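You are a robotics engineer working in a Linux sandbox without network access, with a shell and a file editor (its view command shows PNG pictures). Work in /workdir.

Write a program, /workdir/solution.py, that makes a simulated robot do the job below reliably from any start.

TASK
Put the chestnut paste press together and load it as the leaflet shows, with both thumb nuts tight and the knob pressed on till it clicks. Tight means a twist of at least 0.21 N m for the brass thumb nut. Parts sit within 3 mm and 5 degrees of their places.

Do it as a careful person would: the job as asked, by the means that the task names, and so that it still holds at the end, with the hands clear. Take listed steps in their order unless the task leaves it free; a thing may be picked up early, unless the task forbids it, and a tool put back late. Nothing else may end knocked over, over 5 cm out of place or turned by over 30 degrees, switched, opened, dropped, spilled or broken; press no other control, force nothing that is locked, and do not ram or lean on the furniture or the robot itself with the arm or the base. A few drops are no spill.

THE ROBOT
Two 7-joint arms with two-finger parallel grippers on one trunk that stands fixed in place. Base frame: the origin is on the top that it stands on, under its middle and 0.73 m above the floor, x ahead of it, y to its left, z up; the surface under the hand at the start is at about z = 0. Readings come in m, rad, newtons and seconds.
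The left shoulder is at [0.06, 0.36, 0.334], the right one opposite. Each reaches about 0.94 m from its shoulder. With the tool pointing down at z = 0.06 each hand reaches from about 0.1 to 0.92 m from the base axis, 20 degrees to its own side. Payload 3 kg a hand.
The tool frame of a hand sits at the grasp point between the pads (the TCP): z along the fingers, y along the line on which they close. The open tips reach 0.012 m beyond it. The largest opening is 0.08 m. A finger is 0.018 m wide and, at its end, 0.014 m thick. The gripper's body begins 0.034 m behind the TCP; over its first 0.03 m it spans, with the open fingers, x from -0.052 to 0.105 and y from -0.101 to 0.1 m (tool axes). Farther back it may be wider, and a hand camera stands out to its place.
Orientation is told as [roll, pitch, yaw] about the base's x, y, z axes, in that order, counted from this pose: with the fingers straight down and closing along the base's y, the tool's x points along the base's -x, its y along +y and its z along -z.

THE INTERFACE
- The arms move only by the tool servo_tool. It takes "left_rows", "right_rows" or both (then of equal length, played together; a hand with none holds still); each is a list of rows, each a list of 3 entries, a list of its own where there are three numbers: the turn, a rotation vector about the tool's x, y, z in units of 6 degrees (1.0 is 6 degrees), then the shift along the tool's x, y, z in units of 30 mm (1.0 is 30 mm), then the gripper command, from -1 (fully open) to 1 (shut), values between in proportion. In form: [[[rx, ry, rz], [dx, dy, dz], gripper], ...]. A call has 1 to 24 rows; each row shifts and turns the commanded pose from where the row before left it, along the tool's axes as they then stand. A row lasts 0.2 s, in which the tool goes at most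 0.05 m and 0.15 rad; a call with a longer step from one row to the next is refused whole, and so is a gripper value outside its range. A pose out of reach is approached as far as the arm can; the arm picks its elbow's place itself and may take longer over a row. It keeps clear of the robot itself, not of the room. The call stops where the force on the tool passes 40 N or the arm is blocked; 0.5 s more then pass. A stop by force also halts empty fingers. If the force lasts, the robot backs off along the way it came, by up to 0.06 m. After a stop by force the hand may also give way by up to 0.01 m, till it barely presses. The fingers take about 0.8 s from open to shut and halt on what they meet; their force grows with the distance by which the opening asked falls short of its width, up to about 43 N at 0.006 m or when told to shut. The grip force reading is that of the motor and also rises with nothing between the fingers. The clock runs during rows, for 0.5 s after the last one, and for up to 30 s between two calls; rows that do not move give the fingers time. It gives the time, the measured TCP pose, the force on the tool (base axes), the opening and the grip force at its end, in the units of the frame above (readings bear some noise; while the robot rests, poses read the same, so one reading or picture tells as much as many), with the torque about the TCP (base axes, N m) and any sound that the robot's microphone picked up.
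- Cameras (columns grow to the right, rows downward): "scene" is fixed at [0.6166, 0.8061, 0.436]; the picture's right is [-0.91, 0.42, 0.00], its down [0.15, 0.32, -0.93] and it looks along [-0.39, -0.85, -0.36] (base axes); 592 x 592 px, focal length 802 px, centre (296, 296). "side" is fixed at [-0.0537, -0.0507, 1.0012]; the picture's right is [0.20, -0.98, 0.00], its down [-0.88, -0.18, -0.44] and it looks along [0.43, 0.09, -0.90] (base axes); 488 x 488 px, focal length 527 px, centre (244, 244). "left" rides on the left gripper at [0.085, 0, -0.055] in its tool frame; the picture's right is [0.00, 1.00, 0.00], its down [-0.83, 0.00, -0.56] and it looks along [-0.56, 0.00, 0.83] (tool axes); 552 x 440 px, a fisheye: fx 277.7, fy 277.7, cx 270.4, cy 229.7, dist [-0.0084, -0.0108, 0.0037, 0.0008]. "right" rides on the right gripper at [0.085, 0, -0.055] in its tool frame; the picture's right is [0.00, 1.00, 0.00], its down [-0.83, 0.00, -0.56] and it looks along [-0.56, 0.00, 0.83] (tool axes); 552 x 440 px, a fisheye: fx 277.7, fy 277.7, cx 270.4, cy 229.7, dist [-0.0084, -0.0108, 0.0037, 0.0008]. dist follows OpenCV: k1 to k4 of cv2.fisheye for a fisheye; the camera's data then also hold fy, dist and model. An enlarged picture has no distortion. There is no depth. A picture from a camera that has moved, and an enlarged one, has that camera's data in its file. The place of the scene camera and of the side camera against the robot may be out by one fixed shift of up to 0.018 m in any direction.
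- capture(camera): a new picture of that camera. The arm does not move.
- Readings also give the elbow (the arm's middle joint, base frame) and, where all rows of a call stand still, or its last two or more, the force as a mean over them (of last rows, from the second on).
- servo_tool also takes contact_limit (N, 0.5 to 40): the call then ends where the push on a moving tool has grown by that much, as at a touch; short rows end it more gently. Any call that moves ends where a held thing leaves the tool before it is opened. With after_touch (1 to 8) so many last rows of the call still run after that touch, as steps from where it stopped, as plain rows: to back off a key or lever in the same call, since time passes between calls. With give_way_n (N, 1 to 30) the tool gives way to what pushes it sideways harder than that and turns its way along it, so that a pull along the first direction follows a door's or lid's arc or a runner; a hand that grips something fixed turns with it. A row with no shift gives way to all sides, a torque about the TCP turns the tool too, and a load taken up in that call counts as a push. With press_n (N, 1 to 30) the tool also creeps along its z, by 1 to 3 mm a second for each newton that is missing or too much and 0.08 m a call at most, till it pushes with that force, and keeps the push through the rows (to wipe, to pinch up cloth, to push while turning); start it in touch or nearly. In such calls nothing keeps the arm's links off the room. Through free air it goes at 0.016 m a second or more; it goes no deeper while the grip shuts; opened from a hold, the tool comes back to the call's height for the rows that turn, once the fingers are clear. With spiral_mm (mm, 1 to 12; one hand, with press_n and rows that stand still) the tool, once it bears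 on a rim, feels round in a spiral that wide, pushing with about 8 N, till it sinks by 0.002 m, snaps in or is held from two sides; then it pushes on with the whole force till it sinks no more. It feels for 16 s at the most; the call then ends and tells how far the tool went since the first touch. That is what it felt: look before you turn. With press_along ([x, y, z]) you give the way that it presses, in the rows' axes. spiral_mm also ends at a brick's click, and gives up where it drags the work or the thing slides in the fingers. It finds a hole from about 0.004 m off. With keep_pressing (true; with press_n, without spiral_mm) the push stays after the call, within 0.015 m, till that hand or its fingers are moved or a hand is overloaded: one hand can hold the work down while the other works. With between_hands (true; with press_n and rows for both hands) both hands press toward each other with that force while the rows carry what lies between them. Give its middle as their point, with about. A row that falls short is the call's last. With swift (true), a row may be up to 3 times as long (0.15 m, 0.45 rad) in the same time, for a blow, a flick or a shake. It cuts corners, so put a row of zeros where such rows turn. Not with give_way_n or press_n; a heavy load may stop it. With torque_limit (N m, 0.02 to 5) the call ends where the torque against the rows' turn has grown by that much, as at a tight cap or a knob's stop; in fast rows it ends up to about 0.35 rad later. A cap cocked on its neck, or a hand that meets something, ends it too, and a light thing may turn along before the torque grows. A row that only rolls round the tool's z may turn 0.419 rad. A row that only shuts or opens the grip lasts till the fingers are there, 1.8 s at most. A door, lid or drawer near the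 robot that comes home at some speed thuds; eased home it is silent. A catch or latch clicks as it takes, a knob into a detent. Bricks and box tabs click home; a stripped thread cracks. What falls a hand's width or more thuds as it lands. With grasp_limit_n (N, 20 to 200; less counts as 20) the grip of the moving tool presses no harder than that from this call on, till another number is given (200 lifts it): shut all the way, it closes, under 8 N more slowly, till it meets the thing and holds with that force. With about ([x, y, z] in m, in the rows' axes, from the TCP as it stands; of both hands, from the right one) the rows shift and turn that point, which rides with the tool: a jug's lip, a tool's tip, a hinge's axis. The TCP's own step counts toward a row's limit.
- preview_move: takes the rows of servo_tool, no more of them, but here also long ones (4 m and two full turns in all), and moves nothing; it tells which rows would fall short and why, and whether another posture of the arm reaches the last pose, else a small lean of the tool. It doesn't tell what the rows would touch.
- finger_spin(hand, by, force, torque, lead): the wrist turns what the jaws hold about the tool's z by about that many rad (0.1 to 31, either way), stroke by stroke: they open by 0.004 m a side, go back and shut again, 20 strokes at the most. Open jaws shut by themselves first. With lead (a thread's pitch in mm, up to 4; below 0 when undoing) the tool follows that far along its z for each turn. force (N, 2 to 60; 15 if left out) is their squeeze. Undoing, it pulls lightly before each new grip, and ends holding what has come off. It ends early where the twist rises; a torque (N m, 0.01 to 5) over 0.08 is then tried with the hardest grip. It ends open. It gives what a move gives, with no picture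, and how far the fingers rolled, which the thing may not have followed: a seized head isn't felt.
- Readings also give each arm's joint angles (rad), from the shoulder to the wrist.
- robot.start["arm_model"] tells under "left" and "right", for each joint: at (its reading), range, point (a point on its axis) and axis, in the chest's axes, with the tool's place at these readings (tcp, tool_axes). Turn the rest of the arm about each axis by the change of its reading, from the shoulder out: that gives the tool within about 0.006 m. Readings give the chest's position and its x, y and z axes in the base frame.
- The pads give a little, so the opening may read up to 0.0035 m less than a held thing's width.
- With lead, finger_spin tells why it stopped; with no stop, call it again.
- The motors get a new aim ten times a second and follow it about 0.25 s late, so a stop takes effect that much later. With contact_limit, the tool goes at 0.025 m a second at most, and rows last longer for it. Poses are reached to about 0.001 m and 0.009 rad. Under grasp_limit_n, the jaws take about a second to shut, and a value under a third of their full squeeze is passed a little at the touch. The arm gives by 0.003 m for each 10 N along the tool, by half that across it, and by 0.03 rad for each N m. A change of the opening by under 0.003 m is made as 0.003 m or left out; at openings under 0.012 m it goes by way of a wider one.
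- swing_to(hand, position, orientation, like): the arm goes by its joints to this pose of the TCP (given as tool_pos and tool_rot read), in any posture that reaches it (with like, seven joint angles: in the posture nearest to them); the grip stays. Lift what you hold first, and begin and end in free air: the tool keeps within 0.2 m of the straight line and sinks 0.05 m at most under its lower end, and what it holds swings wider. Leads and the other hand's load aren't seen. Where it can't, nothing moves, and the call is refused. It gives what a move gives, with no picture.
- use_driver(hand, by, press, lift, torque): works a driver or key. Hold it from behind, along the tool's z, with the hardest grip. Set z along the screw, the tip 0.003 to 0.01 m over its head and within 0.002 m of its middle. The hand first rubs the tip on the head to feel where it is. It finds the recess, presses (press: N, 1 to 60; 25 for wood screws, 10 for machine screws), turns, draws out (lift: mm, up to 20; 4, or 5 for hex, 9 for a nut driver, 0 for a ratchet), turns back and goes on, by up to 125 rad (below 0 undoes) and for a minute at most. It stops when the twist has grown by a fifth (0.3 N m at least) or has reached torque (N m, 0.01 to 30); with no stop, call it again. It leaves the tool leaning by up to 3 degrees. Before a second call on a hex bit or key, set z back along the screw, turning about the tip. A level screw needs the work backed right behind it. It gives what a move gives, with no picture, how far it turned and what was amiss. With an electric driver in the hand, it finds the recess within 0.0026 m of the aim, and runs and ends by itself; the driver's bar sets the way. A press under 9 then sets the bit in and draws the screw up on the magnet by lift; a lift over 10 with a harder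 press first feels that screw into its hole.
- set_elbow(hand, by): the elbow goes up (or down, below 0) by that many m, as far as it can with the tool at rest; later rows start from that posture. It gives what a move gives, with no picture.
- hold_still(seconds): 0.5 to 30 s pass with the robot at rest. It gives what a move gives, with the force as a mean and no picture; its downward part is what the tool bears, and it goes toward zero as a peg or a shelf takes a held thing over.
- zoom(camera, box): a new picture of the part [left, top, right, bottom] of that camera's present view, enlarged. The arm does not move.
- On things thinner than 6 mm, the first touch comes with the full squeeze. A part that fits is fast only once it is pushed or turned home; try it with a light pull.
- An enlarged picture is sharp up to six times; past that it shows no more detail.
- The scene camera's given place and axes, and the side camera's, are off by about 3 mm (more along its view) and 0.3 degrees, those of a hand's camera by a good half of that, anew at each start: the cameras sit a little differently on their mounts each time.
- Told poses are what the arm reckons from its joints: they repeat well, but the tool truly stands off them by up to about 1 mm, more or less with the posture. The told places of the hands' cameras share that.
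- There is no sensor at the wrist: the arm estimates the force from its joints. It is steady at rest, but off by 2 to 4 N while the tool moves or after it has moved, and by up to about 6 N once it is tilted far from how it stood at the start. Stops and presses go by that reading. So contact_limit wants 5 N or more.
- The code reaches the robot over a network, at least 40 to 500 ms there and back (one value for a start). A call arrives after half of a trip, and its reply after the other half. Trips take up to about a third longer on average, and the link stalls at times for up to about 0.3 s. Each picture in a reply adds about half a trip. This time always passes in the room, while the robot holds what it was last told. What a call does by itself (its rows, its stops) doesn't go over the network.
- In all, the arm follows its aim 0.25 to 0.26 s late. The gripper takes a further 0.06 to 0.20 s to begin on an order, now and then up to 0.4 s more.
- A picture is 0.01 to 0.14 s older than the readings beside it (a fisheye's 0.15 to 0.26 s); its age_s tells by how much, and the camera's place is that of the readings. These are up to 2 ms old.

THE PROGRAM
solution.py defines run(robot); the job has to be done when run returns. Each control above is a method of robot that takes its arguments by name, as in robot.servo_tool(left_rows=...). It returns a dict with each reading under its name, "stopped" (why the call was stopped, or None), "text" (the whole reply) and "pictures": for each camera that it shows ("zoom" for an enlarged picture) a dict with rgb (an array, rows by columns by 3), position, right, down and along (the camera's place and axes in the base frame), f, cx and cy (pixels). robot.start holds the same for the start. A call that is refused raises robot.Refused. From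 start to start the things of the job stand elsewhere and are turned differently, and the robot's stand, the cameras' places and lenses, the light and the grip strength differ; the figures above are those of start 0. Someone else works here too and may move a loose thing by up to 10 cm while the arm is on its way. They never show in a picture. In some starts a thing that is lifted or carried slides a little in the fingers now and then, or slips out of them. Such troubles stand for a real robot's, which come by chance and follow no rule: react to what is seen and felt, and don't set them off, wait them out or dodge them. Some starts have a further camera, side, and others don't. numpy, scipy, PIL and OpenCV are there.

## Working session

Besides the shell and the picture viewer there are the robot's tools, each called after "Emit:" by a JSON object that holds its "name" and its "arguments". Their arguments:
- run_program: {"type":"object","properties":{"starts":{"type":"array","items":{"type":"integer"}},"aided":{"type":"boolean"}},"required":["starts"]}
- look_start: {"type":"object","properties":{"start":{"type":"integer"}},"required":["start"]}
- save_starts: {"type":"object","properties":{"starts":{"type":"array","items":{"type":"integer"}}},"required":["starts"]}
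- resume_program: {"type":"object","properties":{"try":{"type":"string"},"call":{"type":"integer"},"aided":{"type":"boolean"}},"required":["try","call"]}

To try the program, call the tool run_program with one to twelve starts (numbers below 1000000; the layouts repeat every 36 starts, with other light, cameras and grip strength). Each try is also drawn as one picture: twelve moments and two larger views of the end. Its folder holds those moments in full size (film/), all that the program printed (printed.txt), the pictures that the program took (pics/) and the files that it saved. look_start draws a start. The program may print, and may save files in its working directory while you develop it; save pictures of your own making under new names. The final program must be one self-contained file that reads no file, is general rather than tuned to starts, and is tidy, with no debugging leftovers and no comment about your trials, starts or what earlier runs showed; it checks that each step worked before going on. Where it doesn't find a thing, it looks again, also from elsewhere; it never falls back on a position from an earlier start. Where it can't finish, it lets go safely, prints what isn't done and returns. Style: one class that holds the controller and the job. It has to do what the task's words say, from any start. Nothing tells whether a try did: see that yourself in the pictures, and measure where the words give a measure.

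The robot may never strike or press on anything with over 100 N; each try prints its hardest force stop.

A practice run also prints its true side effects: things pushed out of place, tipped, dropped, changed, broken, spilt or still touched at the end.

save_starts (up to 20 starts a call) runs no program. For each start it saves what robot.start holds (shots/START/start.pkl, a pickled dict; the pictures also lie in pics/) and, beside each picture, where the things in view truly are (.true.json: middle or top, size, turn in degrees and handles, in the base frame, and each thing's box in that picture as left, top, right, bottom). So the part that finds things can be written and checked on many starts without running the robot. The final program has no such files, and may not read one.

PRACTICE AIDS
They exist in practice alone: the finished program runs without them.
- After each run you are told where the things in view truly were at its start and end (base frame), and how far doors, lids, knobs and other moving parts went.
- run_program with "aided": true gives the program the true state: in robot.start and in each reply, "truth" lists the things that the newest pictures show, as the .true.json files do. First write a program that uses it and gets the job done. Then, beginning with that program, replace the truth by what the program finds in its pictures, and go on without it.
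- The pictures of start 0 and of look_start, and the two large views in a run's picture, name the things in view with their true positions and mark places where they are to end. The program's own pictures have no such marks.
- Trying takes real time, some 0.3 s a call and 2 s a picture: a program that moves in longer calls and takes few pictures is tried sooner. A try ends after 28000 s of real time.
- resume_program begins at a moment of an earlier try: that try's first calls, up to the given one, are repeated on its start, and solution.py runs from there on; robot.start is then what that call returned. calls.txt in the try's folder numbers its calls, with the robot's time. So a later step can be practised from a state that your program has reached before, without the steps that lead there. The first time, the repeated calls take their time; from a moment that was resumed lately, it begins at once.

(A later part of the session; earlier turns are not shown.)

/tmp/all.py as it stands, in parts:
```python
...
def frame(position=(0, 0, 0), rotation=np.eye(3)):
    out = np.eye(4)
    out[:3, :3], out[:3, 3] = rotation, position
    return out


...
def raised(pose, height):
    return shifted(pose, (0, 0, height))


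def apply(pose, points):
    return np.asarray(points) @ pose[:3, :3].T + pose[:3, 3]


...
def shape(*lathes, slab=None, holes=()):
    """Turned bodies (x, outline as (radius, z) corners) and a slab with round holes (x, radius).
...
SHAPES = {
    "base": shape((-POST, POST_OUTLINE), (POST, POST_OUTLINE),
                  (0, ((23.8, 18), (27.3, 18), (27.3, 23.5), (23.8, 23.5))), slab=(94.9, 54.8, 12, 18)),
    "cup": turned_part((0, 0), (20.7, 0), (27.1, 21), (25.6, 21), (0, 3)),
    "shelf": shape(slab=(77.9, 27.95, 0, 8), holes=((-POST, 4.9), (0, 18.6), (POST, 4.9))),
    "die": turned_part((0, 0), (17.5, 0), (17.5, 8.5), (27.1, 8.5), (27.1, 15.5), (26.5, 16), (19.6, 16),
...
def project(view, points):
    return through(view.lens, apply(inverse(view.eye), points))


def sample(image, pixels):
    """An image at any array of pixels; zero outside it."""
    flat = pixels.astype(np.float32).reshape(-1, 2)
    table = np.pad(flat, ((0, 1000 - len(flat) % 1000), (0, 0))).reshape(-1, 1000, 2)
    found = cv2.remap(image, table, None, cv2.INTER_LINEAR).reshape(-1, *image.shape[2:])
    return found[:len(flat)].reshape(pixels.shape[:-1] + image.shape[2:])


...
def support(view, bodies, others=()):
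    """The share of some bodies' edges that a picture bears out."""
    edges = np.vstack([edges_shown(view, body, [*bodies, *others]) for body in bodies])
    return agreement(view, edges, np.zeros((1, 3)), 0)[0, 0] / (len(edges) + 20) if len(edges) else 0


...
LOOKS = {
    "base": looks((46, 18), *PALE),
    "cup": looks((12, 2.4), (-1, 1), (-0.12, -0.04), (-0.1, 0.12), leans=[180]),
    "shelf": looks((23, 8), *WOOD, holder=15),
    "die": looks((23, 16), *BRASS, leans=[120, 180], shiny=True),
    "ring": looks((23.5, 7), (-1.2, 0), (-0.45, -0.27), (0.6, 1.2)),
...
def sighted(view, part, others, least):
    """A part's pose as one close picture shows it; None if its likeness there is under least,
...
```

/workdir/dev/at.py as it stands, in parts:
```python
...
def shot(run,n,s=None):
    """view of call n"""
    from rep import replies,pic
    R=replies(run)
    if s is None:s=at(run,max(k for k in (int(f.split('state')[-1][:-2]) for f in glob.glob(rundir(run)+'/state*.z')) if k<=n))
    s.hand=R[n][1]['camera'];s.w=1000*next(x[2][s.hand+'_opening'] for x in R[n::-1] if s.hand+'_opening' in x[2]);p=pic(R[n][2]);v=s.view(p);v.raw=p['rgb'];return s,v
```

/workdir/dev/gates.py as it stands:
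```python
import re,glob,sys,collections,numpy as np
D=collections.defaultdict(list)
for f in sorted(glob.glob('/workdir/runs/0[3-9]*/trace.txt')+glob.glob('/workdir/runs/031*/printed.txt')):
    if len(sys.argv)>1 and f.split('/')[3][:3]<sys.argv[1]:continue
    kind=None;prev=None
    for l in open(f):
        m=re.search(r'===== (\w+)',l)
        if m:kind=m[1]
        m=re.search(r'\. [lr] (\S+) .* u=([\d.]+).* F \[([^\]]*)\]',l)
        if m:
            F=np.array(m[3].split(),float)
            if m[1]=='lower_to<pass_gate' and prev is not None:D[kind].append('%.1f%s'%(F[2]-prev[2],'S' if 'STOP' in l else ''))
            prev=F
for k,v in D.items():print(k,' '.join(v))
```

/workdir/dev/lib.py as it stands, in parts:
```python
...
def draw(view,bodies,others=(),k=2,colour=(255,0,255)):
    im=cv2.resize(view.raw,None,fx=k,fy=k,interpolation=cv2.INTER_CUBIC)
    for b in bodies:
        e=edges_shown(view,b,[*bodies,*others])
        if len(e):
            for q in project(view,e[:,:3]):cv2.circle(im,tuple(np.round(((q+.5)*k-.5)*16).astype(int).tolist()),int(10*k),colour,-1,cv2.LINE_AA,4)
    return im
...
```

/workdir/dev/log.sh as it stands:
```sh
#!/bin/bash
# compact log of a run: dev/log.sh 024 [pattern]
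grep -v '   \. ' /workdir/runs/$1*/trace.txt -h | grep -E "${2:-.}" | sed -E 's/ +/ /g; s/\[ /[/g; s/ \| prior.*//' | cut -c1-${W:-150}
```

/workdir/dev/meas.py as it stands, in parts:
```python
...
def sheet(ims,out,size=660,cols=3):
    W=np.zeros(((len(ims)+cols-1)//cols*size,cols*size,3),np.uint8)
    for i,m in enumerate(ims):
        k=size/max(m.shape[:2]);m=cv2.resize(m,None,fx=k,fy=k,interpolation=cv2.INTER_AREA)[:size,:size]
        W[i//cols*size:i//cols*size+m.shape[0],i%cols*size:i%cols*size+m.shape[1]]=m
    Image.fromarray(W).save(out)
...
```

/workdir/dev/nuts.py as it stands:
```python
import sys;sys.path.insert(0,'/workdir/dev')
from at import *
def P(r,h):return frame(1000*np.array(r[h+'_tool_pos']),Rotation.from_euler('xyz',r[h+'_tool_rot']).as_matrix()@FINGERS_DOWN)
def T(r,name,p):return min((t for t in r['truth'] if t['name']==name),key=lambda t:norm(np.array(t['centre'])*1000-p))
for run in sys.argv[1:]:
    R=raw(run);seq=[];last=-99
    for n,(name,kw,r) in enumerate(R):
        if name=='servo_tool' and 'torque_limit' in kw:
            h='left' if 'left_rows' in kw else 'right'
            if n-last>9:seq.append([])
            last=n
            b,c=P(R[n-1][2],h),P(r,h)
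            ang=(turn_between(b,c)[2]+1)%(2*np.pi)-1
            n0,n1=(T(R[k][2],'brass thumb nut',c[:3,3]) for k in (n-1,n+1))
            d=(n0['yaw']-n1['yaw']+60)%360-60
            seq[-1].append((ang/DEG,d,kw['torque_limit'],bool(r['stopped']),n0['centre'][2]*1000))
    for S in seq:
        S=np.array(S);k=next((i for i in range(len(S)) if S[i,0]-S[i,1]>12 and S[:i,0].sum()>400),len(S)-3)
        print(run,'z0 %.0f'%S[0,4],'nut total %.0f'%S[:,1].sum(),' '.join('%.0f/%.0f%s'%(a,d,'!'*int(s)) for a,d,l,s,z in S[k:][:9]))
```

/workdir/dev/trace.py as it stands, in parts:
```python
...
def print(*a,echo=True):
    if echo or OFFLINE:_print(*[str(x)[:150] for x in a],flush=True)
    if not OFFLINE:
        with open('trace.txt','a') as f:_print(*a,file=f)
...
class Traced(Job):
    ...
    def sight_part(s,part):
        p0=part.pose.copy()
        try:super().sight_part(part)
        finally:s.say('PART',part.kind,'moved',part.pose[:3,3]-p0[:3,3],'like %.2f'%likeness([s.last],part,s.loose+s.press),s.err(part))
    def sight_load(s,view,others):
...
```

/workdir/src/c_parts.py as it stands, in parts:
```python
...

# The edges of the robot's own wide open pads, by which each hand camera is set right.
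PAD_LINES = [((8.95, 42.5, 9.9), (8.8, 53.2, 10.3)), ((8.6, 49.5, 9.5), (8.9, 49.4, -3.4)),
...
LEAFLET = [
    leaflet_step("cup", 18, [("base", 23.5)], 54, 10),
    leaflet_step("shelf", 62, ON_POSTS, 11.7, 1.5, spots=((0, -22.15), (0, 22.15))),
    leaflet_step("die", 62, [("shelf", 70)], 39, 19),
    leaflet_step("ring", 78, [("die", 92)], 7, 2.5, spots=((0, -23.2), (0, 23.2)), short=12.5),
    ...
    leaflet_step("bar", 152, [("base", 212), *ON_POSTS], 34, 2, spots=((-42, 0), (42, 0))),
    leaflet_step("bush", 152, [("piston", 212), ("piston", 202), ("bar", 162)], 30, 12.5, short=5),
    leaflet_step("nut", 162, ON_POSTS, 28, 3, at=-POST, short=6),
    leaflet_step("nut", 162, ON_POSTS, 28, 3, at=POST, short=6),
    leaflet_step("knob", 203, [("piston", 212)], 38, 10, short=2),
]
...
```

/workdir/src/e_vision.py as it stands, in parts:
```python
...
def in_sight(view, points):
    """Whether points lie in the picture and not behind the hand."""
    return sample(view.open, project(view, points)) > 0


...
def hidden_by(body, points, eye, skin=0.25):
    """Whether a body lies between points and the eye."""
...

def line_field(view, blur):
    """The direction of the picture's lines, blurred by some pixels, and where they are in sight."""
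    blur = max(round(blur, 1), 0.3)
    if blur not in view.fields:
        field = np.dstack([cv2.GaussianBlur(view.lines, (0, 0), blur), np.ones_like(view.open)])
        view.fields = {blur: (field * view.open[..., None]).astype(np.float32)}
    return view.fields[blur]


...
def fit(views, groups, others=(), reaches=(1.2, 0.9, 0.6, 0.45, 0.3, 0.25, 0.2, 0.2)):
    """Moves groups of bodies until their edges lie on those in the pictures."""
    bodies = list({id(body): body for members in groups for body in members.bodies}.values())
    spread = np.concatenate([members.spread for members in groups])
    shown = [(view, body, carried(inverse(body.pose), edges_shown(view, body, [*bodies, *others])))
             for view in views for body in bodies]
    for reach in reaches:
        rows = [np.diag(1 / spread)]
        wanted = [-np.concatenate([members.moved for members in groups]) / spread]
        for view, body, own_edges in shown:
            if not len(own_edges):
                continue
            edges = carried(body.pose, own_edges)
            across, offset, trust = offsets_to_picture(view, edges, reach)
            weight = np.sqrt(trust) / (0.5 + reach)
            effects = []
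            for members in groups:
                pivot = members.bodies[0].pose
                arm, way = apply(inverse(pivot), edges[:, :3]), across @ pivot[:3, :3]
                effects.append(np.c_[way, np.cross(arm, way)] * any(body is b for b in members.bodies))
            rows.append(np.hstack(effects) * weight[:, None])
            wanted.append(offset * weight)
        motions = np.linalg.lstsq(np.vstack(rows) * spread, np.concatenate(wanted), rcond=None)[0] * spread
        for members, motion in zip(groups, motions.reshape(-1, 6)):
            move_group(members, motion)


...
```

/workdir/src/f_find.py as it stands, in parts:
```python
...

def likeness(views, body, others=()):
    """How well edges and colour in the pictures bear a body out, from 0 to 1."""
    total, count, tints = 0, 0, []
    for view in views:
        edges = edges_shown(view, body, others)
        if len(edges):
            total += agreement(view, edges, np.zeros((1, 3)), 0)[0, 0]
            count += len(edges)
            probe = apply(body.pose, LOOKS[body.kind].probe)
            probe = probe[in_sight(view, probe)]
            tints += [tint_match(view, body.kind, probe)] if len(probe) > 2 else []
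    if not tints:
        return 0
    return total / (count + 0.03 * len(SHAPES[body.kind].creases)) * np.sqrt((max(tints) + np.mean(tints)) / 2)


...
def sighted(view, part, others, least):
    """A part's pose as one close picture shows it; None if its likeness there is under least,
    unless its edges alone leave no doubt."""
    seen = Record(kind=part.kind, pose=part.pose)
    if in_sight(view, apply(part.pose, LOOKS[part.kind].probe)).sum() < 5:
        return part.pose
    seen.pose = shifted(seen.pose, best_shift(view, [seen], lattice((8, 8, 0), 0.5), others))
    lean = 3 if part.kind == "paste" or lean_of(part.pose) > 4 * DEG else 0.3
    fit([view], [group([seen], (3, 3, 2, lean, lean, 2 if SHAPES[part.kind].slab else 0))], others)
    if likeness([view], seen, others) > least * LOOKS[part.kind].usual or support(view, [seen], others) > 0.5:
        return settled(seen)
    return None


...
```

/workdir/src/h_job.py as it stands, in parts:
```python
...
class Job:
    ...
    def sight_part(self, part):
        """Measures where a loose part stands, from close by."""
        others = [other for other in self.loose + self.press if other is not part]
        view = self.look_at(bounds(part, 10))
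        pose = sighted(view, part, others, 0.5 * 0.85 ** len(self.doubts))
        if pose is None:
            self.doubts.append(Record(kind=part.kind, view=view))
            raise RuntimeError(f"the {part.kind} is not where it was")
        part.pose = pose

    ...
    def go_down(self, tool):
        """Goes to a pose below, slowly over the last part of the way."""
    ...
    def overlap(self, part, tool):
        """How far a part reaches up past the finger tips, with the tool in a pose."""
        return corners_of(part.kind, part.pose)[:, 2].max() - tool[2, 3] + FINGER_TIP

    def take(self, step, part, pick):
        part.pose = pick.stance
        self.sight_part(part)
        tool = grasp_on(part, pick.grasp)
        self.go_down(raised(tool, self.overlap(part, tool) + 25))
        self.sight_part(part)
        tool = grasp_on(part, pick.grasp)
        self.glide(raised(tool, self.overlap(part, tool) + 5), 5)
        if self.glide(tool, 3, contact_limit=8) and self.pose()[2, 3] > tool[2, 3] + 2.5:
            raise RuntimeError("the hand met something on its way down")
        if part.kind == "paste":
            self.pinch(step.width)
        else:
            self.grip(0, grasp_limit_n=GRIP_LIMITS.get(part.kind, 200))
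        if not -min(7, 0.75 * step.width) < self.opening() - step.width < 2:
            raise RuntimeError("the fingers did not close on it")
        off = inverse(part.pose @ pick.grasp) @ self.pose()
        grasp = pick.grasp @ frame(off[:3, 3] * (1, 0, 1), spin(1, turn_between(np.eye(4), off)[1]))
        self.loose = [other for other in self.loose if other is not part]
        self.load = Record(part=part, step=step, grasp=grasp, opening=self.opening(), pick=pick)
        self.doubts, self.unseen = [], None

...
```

Emit:
{"name": "run_program", "arguments": {"starts": [10,12,14,17], "aided": true}}

```text
start 10: the program ran to its end; ended at 1432 s after 836 calls; force stops 0; side effects: none; picture: runs/046_start10/film.png
truly, at the start (base frame, m): press base middle [0.298, 0.2, 0.089], turned -81.0 degrees; catch cup middle [0.414, -0.233, 0.01], turned -99.0 degrees; barrel shelf middle [0.263, 0.389, 0.019], turned -13.0 degrees; perforated die middle [0.171, 0.108, 0.015], turned -124.0 degrees; red seal ring middle [0.26, 0.023, 0.004], turned 96.0 degrees; clear barrel middle [0.154, -0.01, 0.025], turned 28.0 degrees; chestnut paste roll middle [0.489, -0.17, 0.018], turned 172.0 degrees; piston middle [0.41, -0.084, 0.043], turned -118.0 degrees; long sleeve middle [0.416, 0.459, 0.053], turned -75.0 degrees; long sleeve middle [0.43, 0.405, 0.053], turned -75.0 degrees; top bar middle [0.282, 0.473, 0.02], turned -13.0 degrees; guide bush middle [0.08, -0.047, 0.009], turned 150.0 degrees; brass thumb nut middle [0.142, -0.191, 0.007], turned 104.0 degrees; brass thumb nut middle [0.264, -0.143, 0.007], turned 37.0 degrees; round knob middle [0.594, -0.059, 0.013], turned -48.0 degrees; press leaflet middle [0.58, 0.223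, 0.133], turned -87.0 degrees
truly, at the end (base frame, m): press base middle [0.297, 0.199, 0.089], turned -81.0 degrees; catch cup middle [0.296, 0.198, 0.028], turned -120.0 degrees; barrel shelf middle [0.298, 0.199, 0.066], turned -81.0 degrees; perforated die middle [0.298, 0.198, 0.077], turned -155.0 degrees; red seal ring middle [0.298, 0.198, 0.081], turned -73.0 degrees; clear barrel middle [0.298, 0.198, 0.11], turned -11.0 degrees; chestnut paste roll middle [0.298, 0.199, 0.109], turned 172.0 degrees; piston middle [0.298, 0.198, 0.169], turned -69.0 degrees; long sleeve middle [0.287, 0.26, 0.111], turned -127.0 degrees; long sleeve middle [0.307, 0.138, 0.111], turned -65.0 degrees; top bar middle [0.297, 0.199, 0.157], turned -81.0 degrees; guide bush middle [0.298, 0.198, 0.161], turned 153.0 degrees; brass thumb nut middle [0.288, 0.261, 0.169], turned 125.0 degrees; brass thumb nut middle [0.306, 0.138, 0.169], turned -4.0 degrees; round knob middle [0.298, 0.198, 0.215], turned 102.0 degrees
truly, parts that move: window handle turns from 0 (shut) to 90 (open) degrees: 0 at the start, 0 to 0 on the way, 0 at the end; window sash turns from 0 (shut) to 80 (open) degrees: 0 at the start, 0 to 0 on the way, 0 at the end

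start 12: the program ran to its end; ended at 1526 s after 929 calls; force stops 0; side effects: none; picture: runs/046_start12/film.png
truly, at the start (base frame, m): press base middle [0.319, 0.141, 0.089], turned 4.0 degrees; catch cup middle [0.072, 0.188, 0.01], turned -98.0 degrees; barrel shelf middle [0.261, 0.372, 0.019], turned 14.0 degrees; perforated die middle [0.306, -0.073, 0.015], turned 161.0 degrees; red seal ring middle [0.124, 0.006, 0.004], turned -42.0 degrees; clear barrel middle [0.52, -0.139, 0.025], turned -57.0 degrees; chestnut paste roll middle [0.216, 0.253, 0.018], turned -44.0 degrees; piston middle [0.304, -0.149, 0.043], turned -27.0 degrees; long sleeve middle [0.42, 0.415, 0.053], turned -96.0 degrees; long sleeve middle [0.414, 0.36, 0.053], turned -96.0 degrees; top bar middle [0.24, 0.455, 0.02], turned 14.0 degrees; guide bush middle [0.203, -0.042, 0.009], turned 142.0 degrees; brass thumb nut middle [0.331, 0.013, 0.007], turned -82.0 degrees; brass thumb nut middle [0.313, -0.241, 0.007], turned 43.0 degrees; round knob middle [0.151, -0.237, 0.013], turned 30.0 degrees; press leaflet middle [0.583, 0.154, 0.133], turned -90.0 degrees
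truly, at the end (base frame, m): press base middle [0.319, 0.14, 0.089], turned 4.0 degrees; catch cup middle [0.32, 0.14, 0.028], turned 32.0 degrees; barrel shelf middle [0.319, 0.141, 0.066], turned -176.0 degrees; perforated die middle [0.319, 0.14, 0.077], turned -161.0 degrees; red seal ring middle [0.32, 0.14, 0.081], turned -86.0 degrees; clear barrel middle [0.318, 0.14, 0.11], turned -92.0 degrees; chestnut paste roll middle [0.318, 0.139, 0.109], turned -43.0 degrees; piston middle [0.318, 0.139, 0.169], turned 41.0 degrees; long sleeve middle [0.38, 0.144, 0.111], turned 148.0 degrees; long sleeve middle [0.257, 0.136, 0.111], turned -92.0 degrees; top bar middle [0.318, 0.14, 0.157], turned 4.0 degrees; guide bush middle [0.318, 0.14, 0.161], turned -163.0 degrees; brass thumb nut middle [0.257, 0.136, 0.169], turned -100.0 degrees; brass thumb nut middle [0.381, 0.145, 0.169], turned 73.0 degrees; round knob middle [0.318, 0.139, 0.215], turned 94.0 degrees
truly, parts that move: window handle turns from 0 (shut) to 90 (open) degrees: 0 at the start, 0 to 0 on the way, 0 at the end; window sash turns from 0 (shut) to 80 (open) degrees: 0 at the start, 0 to 0 on the way, 0 at the end
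cup: it has slipped out of the fingers
die: it has slipped out of the fingers
die: it has slipped out of the fingers
knob: it has slipped out of the fingers

start 14: the program ran to its end; ended at 1372 s after 783 calls; force stops 0; side effects: none; picture: runs/046_start14/film.png
truly, at the start (base frame, m): press base middle [0.242, -0.09, 0.089], turned -87.0 degrees; catch cup middle [0.068, -0.088, 0.01], turned -24.0 degrees; barrel shelf middle [0.202, 0.098, 0.019], turned -15.0 degrees; perforated die middle [0.216, -0.271, 0.015], turned -81.0 degrees; red seal ring middle [0.375, 0.039, 0.004], turned -169.0 degrees; clear barrel middle [0.362, -0.097, 0.025], turned 30.0 degrees; chestnut paste roll middle [0.376, -0.18, 0.021], turned -1.0 degrees; piston middle [0.191, -0.358, 0.043], turned 107.0 degrees; long sleeve middle [0.361, 0.331, 0.053], turned -72.0 degrees; long sleeve middle [0.378, 0.278, 0.053], turned -72.0 degrees; top bar middle [0.225, 0.18, 0.02], turned -15.0 degrees; guide bush middle [0.313, -0.354, 0.009], turned 166.0 degrees; brass thumb nut middle [0.052, -0.222, 0.007], turned 89.0 degrees; brass thumb nut middle [0.364, -0.396, 0.007], turned 80.0 degrees; round knob middle [0.447, -0.236, 0.013], turned -166.0 degrees; press leaflet middle [0.53, 0.096, 0.133], turned -93.0 degrees
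truly, at the end (base frame, m): press base middle [0.242, -0.09, 0.089], turned -87.0 degrees; catch cup middle [0.241, -0.09, 0.028], turned 150.0 degrees; barrel shelf middle [0.243, -0.09, 0.066], turned 93.0 degrees; perforated die middle [0.243, -0.09, 0.077], turned 2.0 degrees; red seal ring middle [0.244, -0.09, 0.081], turned 95.0 degrees; clear barrel middle [0.244, -0.09, 0.11], turned 112.0 degrees; chestnut paste roll middle [0.243, -0.09, 0.109], turned 62.0 degrees; piston middle [0.243, -0.09, 0.169], turned 159.0 degrees; long sleeve middle [0.238, -0.028, 0.111], turned -99.0 degrees; long sleeve middle [0.246, -0.153, 0.111], turned -38.0 degrees; top bar middle [0.243, -0.091, 0.157], turned -87.0 degrees; guide bush middle [0.243, -0.09, 0.161], turned 30.0 degrees; brass thumb nut middle [0.239, -0.028, 0.169], turned 145.0 degrees; brass thumb nut middle [0.246, -0.152, 0.169], turned 46.0 degrees; round knob middle [0.243, -0.09, 0.215], turned 177.0 degrees

start 17: the program ran to its end; ended at 1264 s after 641 calls; force stops 0; side effects: none; picture: runs/046_start17/film.png
truly, at the start (base frame, m): press base middle [0.306, -0.02, 0.089], turned -90.0 degrees; catch cup middle [0.451, -0.029, 0.01], turned 10.0 degrees; barrel shelf middle [0.242, 0.167, 0.019], turned 4.0 degrees; perforated die middle [0.064, -0.217, 0.015], turned 128.0 degrees; red seal ring middle [0.423, 0.049, 0.004], turned -177.0 degrees; clear barrel middle [0.575, -0.378, 0.025], turned -104.0 degrees; chestnut paste roll middle [0.09, -0.016, 0.018], turned 161.0 degrees; piston middle [0.175, -0.434, 0.043], turned -164.0 degrees; long sleeve middle [0.436, 0.185, 0.053], turned -84.0 degrees; long sleeve middle [0.443, 0.129, 0.053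], turned -84.0 degrees; top bar middle [0.235, 0.252, 0.02], turned 4.0 degrees; guide bush middle [0.17, -0.026, 0.009], turned 61.0 degrees; brass thumb nut middle [0.359, -0.28, 0.007], turned -42.0 degrees; brass thumb nut middle [0.275, -0.22, 0.007], turned -7.0 degrees; round knob middle [0.391, -0.414, 0.013], turned -121.0 degrees; press leaflet middle [0.602, -0.096, 0.133], turned -90.0 degrees
truly, at the end (base frame, m): press base middle [0.306, -0.02, 0.089], turned -90.0 degrees; catch cup middle [0.306, -0.021, 0.028], turned 60.0 degrees; barrel shelf middle [0.306, -0.019, 0.066], turned 90.0 degrees; perforated die middle [0.306, -0.02, 0.077], turned 8.0 degrees; red seal ring middle [0.306, -0.019, 0.082], turned -114.0 degrees; clear barrel middle [0.306, -0.019, 0.11], turned 105.0 degrees; chestnut paste roll middle [0.09, -0.016, 0.018], turned 161.0 degrees; piston middle [0.175, -0.434, 0.043], turned -164.0 degrees; long sleeve middle [0.436, 0.185, 0.053], turned -84.0 degrees; long sleeve middle [0.443, 0.129, 0.053], turned -84.0 degrees; top bar middle [0.235, 0.252, 0.02], turned 4.0 degrees; guide bush middle [0.17, -0.026, 0.009], turned 61.0 degrees; brass thumb nut middle [0.359, -0.28, 0.007], turned -42.0 degrees; brass thumb nut middle [0.275, -0.22, 0.007], turned -7.0 degrees; round knob middle [0.391, -0.414, 0.013], turned -121.0 degrees
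die: the arm fell short of its aim
die: the arm fell short of its aim
paste: the paste is not where it was
paste: the paste is not where it was
paste: the paste is not where it was
paste: the paste is not where it was
paste: the paste is not where it was
paste: the paste is not where it was
paste: the paste is not where it was
paste: the paste is not where it was
paste: the paste is not where it was
Not done: paste, piston, sleeve, sleeve, bar, bush, nut, nut, knob
```

```bash
cd /workdir; python3 dev/nuts.py 046_start10 046_start12 046_start14; W=200 dev/log.sh 046_start17 "PLAN|HOVER|REFUSED|PART paste|^[a-zN]" | head -40; grep -B6 -m2 "fell short" runs/046_start17/trace.txt | sed -E 's/ +/ /g' | cut -c1-170; grep SURVEY runs/046_start17/trace.txt | grep -o "paste([^ ]*"| tr '\n' ' '
```

```text
046_start10 z0 176 nut total 2186 40/9 1/0! 40/0 1/0! 40/1 1/0! 40/0
046_start10 z0 176 nut total 2180 40/12 6/0! 39/1 1/0! 40/0 5/0! 39/0
046_start12 z0 176 nut total 2172 81/58! 40/4 2/0! 40/0 1/0! 40/1 4/0! 40/0
046_start12 z0 176 nut total 2174 105/80! 40/1 114/1 22/0! 40/0 3/0! 40/0 3/0! 40/0
046_start14 z0 176 nut total 2177 40/20 0/0! 40/0 0/0! 40/1 0/0! 40/0
046_start14 z0 176 nut total 2178 40/6 11/0! 39/0
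#35 42s PLAN cup cost 4.3 right tilt 0 pick 0.7 put 3.6 cpu 1
#65 114s PLAN shelf cost 11.2 right tilt 0 pick 1.0 put 10.2 cpu 0
#97 168s PLAN die cost 17.8 left tilt 12 pick 4.3 put 10.4 cpu 7
die: the arm fell short of its aim
#141 238s PLAN die cost 23.9 left tilt 12 pick 10.4 put 10.4 cpu 9
die: the arm fell short of its aim
#187 337s PLAN die cost 24.6 right tilt 48 pick 3.1 put 1.3 RELAY[300. 360.] cpu 11
#211 406s PLAN die cost 3.1 right tilt 0 pick 0.9 put 2.2 cpu 1
#244 458s PLAN ring cost 15.1 left tilt 12 pick 1.8 put 10.1 cpu 10
#278 524s PLAN barrel cost 9.5 right tilt 12 pick 3.9 put 2.5 cpu 1
#313 583s PLAN paste cost 20.3 left tilt 36 pick 2.6 put 0.8 RELAY[420. 300.] cpu 7
#324 610s PART paste moved [0.1 -0.2 0. ] like 0.46 ERR paste [-0.6 0.9 -0.2] lean 0.0/0
#327 615s PART paste moved [0. 0. 0.] like 0.03 ERR paste [-0.6 0.9 -0.2] lean 0.0/0
paste: the paste is not where it was
#358 654s PLAN paste cost 20.5 right tilt 36 pick 3.4 put 1.0 RELAY[390. 270.] cpu 7
#363 690s PART paste moved [-1.1 -0.4 0. ] like 0.57 ERR paste [0.3 0.6 -0.9] lean 0.1/0
#366 695s PART paste moved [0. 0. 0.] like 0.04 ERR paste [0.3 0.6 -0.9] lean 0.1/0
paste: the paste is not where it was
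#396 733s PLAN paste cost 25.7 left tilt 36 pick 8.6 put 1.0 RELAY[300. -330.] cpu 5
#401 769s PART paste moved [-0.7 -1.1 0. ] like 0.36 ERR paste [-0.1 0.2 -0.6] lean 0.7/0
#404 773s PART paste moved [0. 0. 0.] like 0.05 ERR paste [-0.1 0.2 -0.6] lean 0.7/0
paste: the paste is not where it was
#435 815s PLAN paste cost 26.5 right tilt 36 pick 9.3 put 1.0 RELAY[390. 270.] cpu 6
#440 851s PART paste moved [-1.5 -0.4 0. ] like 0.53 ERR paste [0.4 0.7 -0.9] lean 0.2/0
#443 855s PART paste moved [0. 0. 0.] like 0.04 ERR paste [0.4 0.7 -0.9] lean 0.2/0
paste: the paste is not where it was
#473 892s PLAN paste cost 31.6 left tilt 36 pick 14.6 put 1.0 RELAY[420. -270.] cpu 6
#478 928s PART paste moved [-0.8 -0.7 0. ] like 0.34 ERR paste [0.1 0.5 -0.7] lean 0.5/0
#481 933s PART paste moved [0. 0. 0.] like 0.05 ERR paste [0.1 0.5 -0.7] lean 0.5/0
paste: the paste is not where it was
#512 974s PLAN paste cost 32.5 right tilt 36 pick 15.3 put 1.0 RELAY[390. 270.] cpu 7
#517 1010s PART paste moved [-1.2 -0.3 0. ] like 0.51 ERR paste [0.3 0.9 -0.9] lean 0.2/0
#520 1014s PART paste moved [0. 0. 0.] like 0.03 ERR paste [0.3 0.9 -0.9] lean 0.2/0
paste: the paste is not where it was
#550 1053s PLAN paste cost 37.7 left tilt 36 pick 20.6 put 1.0 RELAY[300. -330.] cpu 5
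#555 1089s PART paste moved [-0.1 -0.2 0. ] like 0.48 ERR paste [-0.6 1.1 -0.2] lean 0.3/0
#558 1093s PART paste moved [0. 0. 0.] like 0.02 ERR paste [-0.6 1.1 -0.2] lean 0.3/0
paste: the paste is not where it was
#589 1131s PLAN paste cost 38.6 right tilt 36 pick 21.4 put 1.0 RELAY[390. 300.] cpu 7
#594 1167s PART paste moved [-1.2 -0.7 0. ] like 0.59 ERR paste [0.2 0.4 -0.8] lean 0.2/0
#104 192s . l swing_straight<swing [ 64.7 -212.7 299.2] w=51.0 F [-0.1 0.3 0.7] 
#105 194s . l hover [ 64.7 -214. 298.5] w=51.0 F [0.3 0.8 1. ] 
#106 194s . hover ok l [ 64.3 -214. 32.6] 4.3 [ 0.1 0.2 1.5 2.2 -0.2 0.7 -0. ] [ 1.1 0.6 0.4 2.2 -0.8 0.2 0.4]
#107 194s PART die moved [ 0. -1.8 0. ] like 0.52 ERR die [-0. 0.1 -0. ] lean 0.1/0
#108 197s . l go_down<take [ 64.1 -215.6 97.7] w=51.0 F [-0.8 -0.2 0.1] 
#109 198s . l go_down<take [ 64. -215.6 96.7] w=51.0 F [-0.9 -0.7 0.7] 
die: the arm fell short of its aim
--
#150 286s . hover ok l [ 64.2 -214.3 32.6] 10.4 [ 0.1 0.2 1.5 2.2 -0.3 0.7 0.2] [ 1.1 0.6 0.4 2.2 -0.8 0.2 0.6]
#151 286s PART die moved [ 0.2 -1.6 0. ] like 0.53 ERR die [-0.1 0.3 -0. ] lean 0.0/0
#152 289s . l go_down<take [ 63.9 -216. 90.8] w=51.0 F [ 0.1 1.3 -0.2] 
#153 291s . l go_down<take [ 64.4 -215.9 67.8] w=51.0 F [1.6 1.6 0.5] 
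#154 291s PART die moved [-0.7 -0.7 0. ] like 0.26 ERR die [-0.8 -0.3 -0.2] lean 0.0/0
#155 293s . l take [ 64.3 -216. 58.8] w=51.0 F [1.8 0.9 0.9] 
die: the arm fell short of its aim
paste(91,-15):0.85 paste(91,-15):0.86 paste(90,-15):0.87 paste(90,-15):0.52 paste(91,-15):0.52 paste(91,-15):0.52 paste(91,-15):0.52 paste(91,-15):0.52 paste(90,-15):0.52 paste(91,-15):0.52 paste(90,-15):0.52 
```

```bash
cd /workdir && grep -B3 "slipped out" runs/046_start12/trace.txt | sed -E 's/ +/ /g' | cut -c1-170; W=250 dev/log.sh 046_start12 "SURVEY|PLAN (cup|die|knob)"
```

```text
#49 91s . r grip<take [ 71.8 187.2 21.7] w=52.7 F [-1.6 0.7 0.9] 
#50 94s . r rise<fit_in [ 71.3 186.2 289.9] u=268.2 w=52.7 F [-0.7 0.1 0.4] 
#51 96s . r swing_straight<swing [132.9 185. 276.4] w=34.7 F [ 1. -0.9 0.3] STOP the held thing left the tool; the commanded pose is now the HEARD thud
cup: it has slipped out of the fingers
--
#159 283s . r take [306.6 -72.4 31.3] w=50.8 F [ 0.7 -0.7 -0.2] 
#160 285s . r grip<take [306.2 -72.4 31.3] w=38.1 F [ 1.7 0.4 -1.1] 
#161 288s . r rise<fit_in [306.2 -72.3 299.9] w=17.4 F [-0.8 0.7 1.1] STOP the held thing left the tool; the commanded pose is now the HEARD thud
die: it has slipped out of the fingers
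--
#205 376s . r take [321. -58.1 30.8] w=51.2 F [1.2 1.2 0. ] 
#206 377s . r grip<take [320.9 -58.2 30.9] w=38.1 F [ 1.5 1.1 -0.1] 
#207 379s . r rise<fit_in [320.4 -58.1 126.6] w=0.0 F [ 0.6 -0.5 0.5] STOP the held thing left the tool; the commanded pose is now the 
die: it has slipped out of the fingers
--
#855 1396s . l grip<take [ 150.5 -236. 24.1] w=36.3 F [1. 0.2 2.4] 
#856 1399s . l rise [ 151.3 -237.3 292.4] u=268.3 w=36.3 F [ 1.5 0.8 -1.3] 
#857 1401s . l swing_straight<swing [ 238.6 -235. 291.8] w=0.0 F [ 1.3 -2.6 0.4] STOP the held thing left the tool; the commanded pose is now the HEARD thud
knob: it has slipped out of the fingers
#37 44s SURVEY cpu 40 base [319. 140.4] 4 shelf(262,372):0.70 bar(240,455):0.72 ring(124,5):0.92 die(306,-73):0.70 paste(217,253):0.80 bush(203,-43):0.91 nut(313,-242):0.78 nut(331,12):0.74 knob(151,-239):0.75 piston(305,-150):0.62 sleeve(420,415):0.
#37 44s PLAN cup cost 6.2 right tilt 0 pick 2.8 put 3.3 cpu 1
#82 132s SURVEY cpu 37 base [319.1 140.4] 4 shelf(262,372):0.69 bar(240,455):0.71 ring(125,5):0.91 die(306,-73):0.69 paste(217,253):0.79 bush(203,-43):0.91 nut(313,-242):0.80 nut(331,12):0.71 knob(151,-239):0.76 piston(305,-150):0.61 sleeve(420,415):
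#82 132s PLAN cup cost 5.5 right tilt 0 pick 1.5 put 3.3 cpu 1
#148 269s PLAN die cost 3.6 right tilt 0 pick 1.6 put 2.0 cpu 1
#191 321s SURVEY cpu 36 base [319. 140.7] 4 bar(240,455):0.73 ring(125,5):0.92 die(321,-58):0.71 paste(217,253):0.82 bush(203,-43):0.91 nut(313,-242):0.80 nut(331,13):0.78 knob(151,-239):0.76 piston(305,-150):0.62 sleeve(420,415):0.75 sleeve(415,359)
#191 321s PLAN die cost 3.7 right tilt 0 pick 1.1 put 2.0 cpu 1
#238 415s SURVEY cpu 36 base [319. 140.7] 4 bar(240,455):0.72 ring(124,5):0.92 die(303,-29):0.70 paste(217,253):0.79 bush(203,-43):0.91 nut(313,-242):0.78 nut(331,13):0.70 knob(151,-239):0.76 piston(305,-150):0.63 sleeve(420,415):0.74 sleeve(415,359)
#238 415s PLAN die cost 3.6 right tilt 0 pick 1.0 put 2.0 cpu 1
#839 1362s PLAN knob cost 4.9 left tilt 0 pick 3.4 put 1.6 cpu 1
#844 1370s PLAN knob cost 21.3 left tilt 24 pick 6.4 put 0.8 RELAY[450. -180.] cpu 13
#888 1438s SURVEY cpu 27 base [319.2 140.2] 4 knob(463,-214):0.76
#888 1438s PLAN knob cost 1.5 right tilt 0 pick 0.9 put 0.7 cpu 1
```

```bash
cd /workdir && cat dev/slides.py | head -20; python3 dev/slides.py | tail -20; dev/py <<'EOF'
from plantest3 import *
ims=[]
for n in (327,366):
    s,v=shot('046_start17',n);p=[p for p in s.loose if p.kind=='paste']
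    ims+=[v.raw,draw(v,p)]
    pr=apply(p[0].pose,LOOKS['paste'].probe);print(sample(v.tints,project(v,pr)).mean(0),support(v,p))
sheet(ims,330,4)
EOF
```

```text
import re,glob,sys,numpy as np
for f in sorted(glob.glob('/workdir/runs/0[3-9]*/trace.txt')+glob.glob('/workdir/runs/031*/printed.txt')):
    if len(sys.argv)>1 and f.split('/')[3][:3]<sys.argv[1]:continue
    o=[]
    for l in open(f):
        m=re.search(r'LOAD (\w+) change \[([^\]]*)\] \[([^\]]*)\]',l)
        if m:
            d=np.array(m[2].split(),float);r=np.array(m[3].split(),float)
            if np.linalg.norm(d)>2.2 or np.linalg.norm(r)>2.5:o.append(f"{m[1]} {d} {r}")
    if o:print(f.split('/')[3],'; '.join(o))
031_start0 cup [-1.4  0.   2.1] [0.  0.3 0. ]
031_start0 cup [-1.4  0.   2.1] [0.  0.3 0. ]
034_start6 cup [-1.3  0.1  2.1] [ 0.4  0.7 -0. ]
035_start10 cup [-1.9 -0.   1.4] [0.2 1.  0. ]
042_start11 cup [-2. -0.  2.] [ 0.   0.3 -0. ]; ring [4.3 0.4 0.2] [ 0.2  0.1 -0. ]
043_start13 cup [-1.9  0.   2.1] [-0.3  0.6 -0. ]
044_start0 cup [-1.2 -0.   2.2] [-0.   0.3  0. ]
044_start2 cup [-0.4 -0.3  3.3] [-0.2 -0.1 -0. ]; paste [-2.9 -0.1  5.4] [0.  0.1 0. ]; sleeve [-1.7 -0.9  1.3] [-0.6 -1.2 -0. ]; bar [-0.3 -0.1  2.4] [-0.2  2.1 -0. ]; nut [-1.5 -0.1  4.8] [-0.   0.2  0. ]
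044_start5 cup [-1.6  0.1  2.9] [0.3 0.4 0. ]
045_start6 ring [ 4.9 -0.1 -1.4] [ 0.1 -0.1 -0. ]; sleeve [-0.3 -0.1  3.2] [-0.1  0.2  0. ]; bar [-1.7  0.2  4.2] [-0.   3.7 -0.2]; nut [ 1.1 -0.   2.1] [-0.  -1.5 -0. ]
045_start9 bush [0.5 0.1 0.1] [ 0.  -2.8 -0. ]
046_start10 bush [-1.4 -0.   1.9] [-0.  -0.1  0. ]
046_start12 shelf [-0.1 -1.1  4.7] [ 0.7 -0.1 -0. ]; paste [-0.9 -0.1  3.7] [0.  0.8 0. ]
046_start17 ring [-3.1  0.1  0.6] [-0.3  2.5 -0. ]
[-0.56 -0.08  0.12] 0.02056131040500445
[-0.4  -0.07  0.12] 0.009421046466547765
```

View /workdir/pics/a.png

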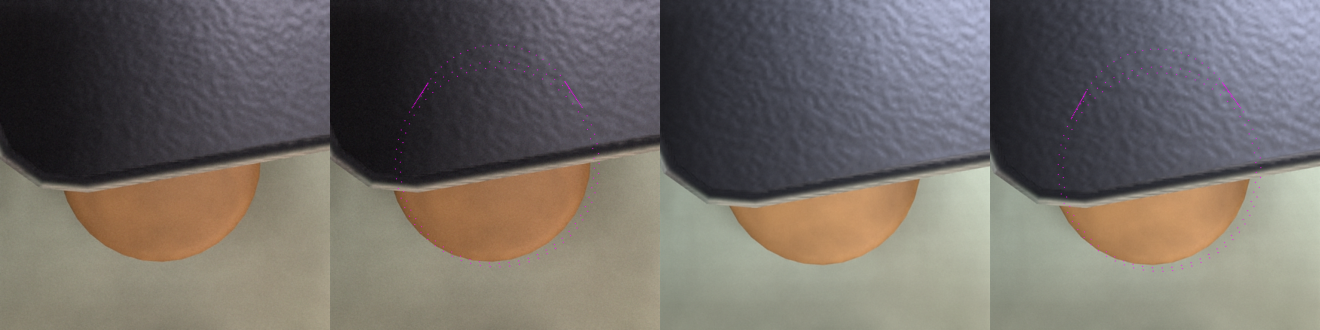

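```bash
cd /workdir && dev/e <<'EOF'
sub('C','''# The edges of the robot's own wide''','''# The foot of the robot's pole and the bracket on it, which may hide a part.
SHAPES["foot"] = shape((17, ((0, -66), (55, -66), (55, -11), (0, -11))), slab=(87, 30, 0, 43))
POLE_FOOT = Record(kind="foot", pose=frame((-17, 0, 66)))

# The edges of the robot's own wide''')
sub('E','''def line_field(view''','''def shown(view, points, others):
    """Those of some points that lie in a picture and behind none of the other bodies."""
    points = points[in_sight(view, points)]
    for other in others:
        points = points[~hidden_by(other, points, view.eye[:3, 3])]
    return points


def line_field(view''')
sub('E','''    shown = [(view, body''','''    sights = [(view, body''')
sub('E','''             for view in views for body in bodies]''','''              for view in views for body in bodies]''')
sub('E','''own_edges in shown:''','''own_edges in sights:''')
sub('F','''            probe = apply(body.pose, LOOKS[body.kind].probe)
            probe = probe[in_sight(view, probe)]
''','''            probe = probe_shown(view, body, others)
''')
sub('F','''def likeness(views''','''def probe_shown(view, body, others):
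    """The points of a body's colour probe that lie in a picture and behind no other body."""
    points = apply(body.pose, LOOKS[body.kind].probe)
    for other in others if body.kind != "base" else []:
        points = points[~hidden_by(other, points, view.eye[:3, 3])]
    return points[in_sight(view, points)]


def likeness(views''')
s=open('/workdir/src/e_vision.py').read()
a=s.index('def shown(view');b=s.index('def line_field')
sub('E',s[a:b],'')
sub('F','''    if in_sight(view, apply(part.pose, LOOKS[part.kind].probe)).sum() < 5:''','''    if len(probe_shown(view, part, others)) < 5:''')
sub('H','''        others = [other for other in self.loose + self.press if other is not part]
        view =''','''        others = [other for other in [*self.loose, *self.press, POLE_FOOT] if other is not part]
        view =''')
sub('H','''        self.go_down(raised(tool, self.overlap(part, tool) + 25))
        self.sight_part(part)
''','''        self.go_down(raised(tool, self.overlap(part, tool) + 25))
        if len(self.doubts) < 2:
            self.sight_part(part)
''')
sub('C','54, 10),','54, 7.5),')
sub('C','39, 19),','39, 17),')
sub('C','30, 12.5, short=5)','30, 10.5, short=7)')
sub('C','38, 10, short=2)','38, 5, short=2)')
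sub('T',"likeness([s.last],part,s.loose+s.press)","likeness([s.last],part,[o for o in s.loose+s.press if o is not part])")
EOF
dev/py <<'EOF'
from plantest3 import *
for n in (324,327,363,366,401,404):
    s,v=shot('046_start17',n);p=[p for p in s.loose if p.kind=='paste'][0]
    O=[o for o in [*s.loose,*s.press,POLE_FOOT] if o is not p]
    r=sighted(v,p,O,.5);print(n,len(probe_shown(v,p,O)),r is not None and r[:3,3])
EOF
for s in 10 12 14; do W=110 dev/log.sh 046_start$s "SEAT|HOVER|REFUSED" | awk '{printf "%s %s; ",$4,$6}'; echo; done; python3 dev/gates.py 2>/dev/null | tail -8 | cut -c1-250
```

```text
324 9 [ 90.47 -15.11   0.  ]
327 6 False
363 9 [ 89.28 -15.25   0.  ]
366 6 False
401 9 [ 89.8  -15.73   0.  ]
404 6 False
cup 0.62; shelf 0.85; die 0.76; ring 0.79; barrel 0.57; paste 0.61; piston 0.73; sleeve 0.52; sleeve 0.71; bar 0.83; bush 0.76; nut 0.66; nut 0.76; knob 0.56; knob 0.57; 
cup 0.64; shelf 0.90; die 0.72; ring 0.78; barrel 0.54; paste 0.60; piston 0.58; sleeve 0.61; sleeve 0.65; bar 0.74; bush 0.68; nut 0.69; nut 0.64; refused [150.6; knob 0.60; knob 0.63; 
found way; cup 0.59; shelf 0.87; die 0.72; ring 0.81; barrel 0.62; paste 0.57; piston 0.65; sleeve 0.70; sleeve 0.73; bar 0.81; bush 0.75; nut 0.70; found way; nut 0.72; knob 0.67; knob 0.66; 
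barrel 1.6 1.6 1.1 0.7 0.0 0.3 -0.2 1.4 0.2 -1.1 -0.5 0.2 0.8 0.3 -0.2 0.3 -0.9 -0.3 0.7 1.3 -0.1
paste 0.5 0.5 -0.4 0.5 -0.4 -0.2 -0.4 0.8 2.4 0.2 -0.4 -0.8 0.2 1.3 0.6 0.8 -0.1 -1.1 -0.6 0.4
piston 0.3 0.3 1.5 1.2 0.7 6.2 6.5 -0.7 -0.7 -0.1 0.6 -0.4 2.6 0.1 1.9S 1.2S 2.9S 0.2S 0.9S 1.0S 1.2S 0.9S 1.7S 1.4S 1.7S 0.1S 1.2S -3.0S 0.2S 0.7S 1.3S 1.5S -0.7S 2.7S 2.7S 0.1S -0.8S -0.9 0.6 1.3 0.1 -0.4 0.4 0.7 -0.3
sleeve -0.6 0.2 -0.6 0.2 -0.6 0.2 -0.2 1.1 -0.5 0.4 -0.1 -1.8 -1.7 -0.1 0.2 0.1 0.5 0.6 -0.5 -1.1 1.6 0.0 0.8 0.3 -0.6 -0.6 -1.1 -2.2 -1.7 0.1 0.5 0.6 0.1 0.4 -0.8 0.9 -0.7 -0.2 1.7 -0.1
bar 0.3 -0.6 0.3 -0.6 0.1 -0.3 -1.7 0.0 1.4 2.1 -0.7 0.4 0.1 0.9 -1.0 0.5 -0.6 -0.9 0.6 0.3 0.8 0.7 0.2 0.6 0.2 -0.7S -0.9 1.5 -0.1 1.0 -1.0 -0.4 0.1 -0.6 -0.1 -0.6 -0.4 -0.1 -0.4 1.0 0.9 0.2 -0.2 0.3 -0.3 0.0
bush 0.5 0.1 -0.9 0.5 0.1 -0.9 -0.1 0.2 -0.3 -1.7 -1.2 0.5 0.3 -0.5 0.2 0.5 0.5 -0.2S 0.6 -1.3 1.2S 1.1S 0.2S -0.2S 1.0S 1.2 -1.3 0.3S 0.8S 0.4S 1.0S 1.3S 1.0S -0.1S 1.1 1.4 -0.1 -0.1 -0.6 0.2S -1.3 0.5 0.7S 0.8S 0.7 -0.5 0.5 -0.9 -1.1 -0.3 0.0 0.8 -
nut 0.3 0.6 0.3 0.6 -1.2 -1.7 1.1 -2.0 -1.1 0.0 0.2 0.5 0.0 2.2 0.9 -0.3 -1.7 0.6 -0.6 1.4 -0.4 -1.4S 1.4S 0.9 0.5 -1.1 1.2 1.2 1.9S 0.1 -0.3S 0.0S 1.2S -0.5 0.8S 0.0 -0.9 0.6 2.0 -0.3S 3.0S 1.4S 0.4 1.0
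knob 1.1 1.1 1.7 0.5 3.4 0.7 0.8 -0.7 0.0 4.4 -1.3 -1.7 -0.1 -0.4 -0.2 -0.4 1.3 0.5
```

```bash
cd /workdir && grep -B2 -A2 REFUSED runs/046_start14/trace.txt | sed -E 's/ +/ /g' | cut -c1-240; dev/py <<'EOF'
from plantest3 import *
ims=[]
for n in (324,327,363,366,401,404):
    s,v=shot('046_start17',n);print(v.eye[:3,3])
    ims+=[draw(v,[POLE_FOOT],k=3,colour=(0,255,0))]
sheet(ims,330,3)
EOF
```

```text
#51 105s . l grip<take [ 68.7 -87.1 21.7] w=52.6 F [ 2.2 -0.1 1.4] 
#52 108s . l rise<fit_in [ 68.3 -86.7 289.5] u=267.8 w=52.6 F [ 0.1 -0.8 -2. ] 
 REFUSED swing_to it found no way there; nothing moved
#52 108s . l swing_straight<swing [ 68.3 -86.7 289.5] u=267.8 w=52.6 F [ 0.1 -0.8 -2. ] 
#53 110s . l swing_straight<swing [228.4 -61.7 245.9] u=226.0 w=52.6 F [-1.7 -0.7 -0.8] 
--
#607 1063s . l grip<take [ 52.9 -219.1 17. ] w=26.7 F [ 0.5 1.7 -1.2] 
#608 1066s . l rise [ 54. -218.3 284.4] u=267.4 w=26.7 F [-0.9 1.2 -1.9] 
 REFUSED swing_to it found no way there; nothing moved
#608 1066s . l swing_straight<swing [ 54. -218.3 284.4] u=267.4 w=26.7 F [-0.9 1.2 -1.9] 
#609 1069s . l swing_straight<swing [ 176.5 -113. 252.4] u=236.5 w=26.7 F [-1.8 0.9 -0.7] 
[ 57.26  -8.88 400.02]
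[ 57.26  -9.48 167.42]
[ 56.96  -9.54 396.06]
[ 56.26 -10.94 163.36]
[ 56.86  -8.37 400.22]
[ 57.15 -10.18 168.02]
```

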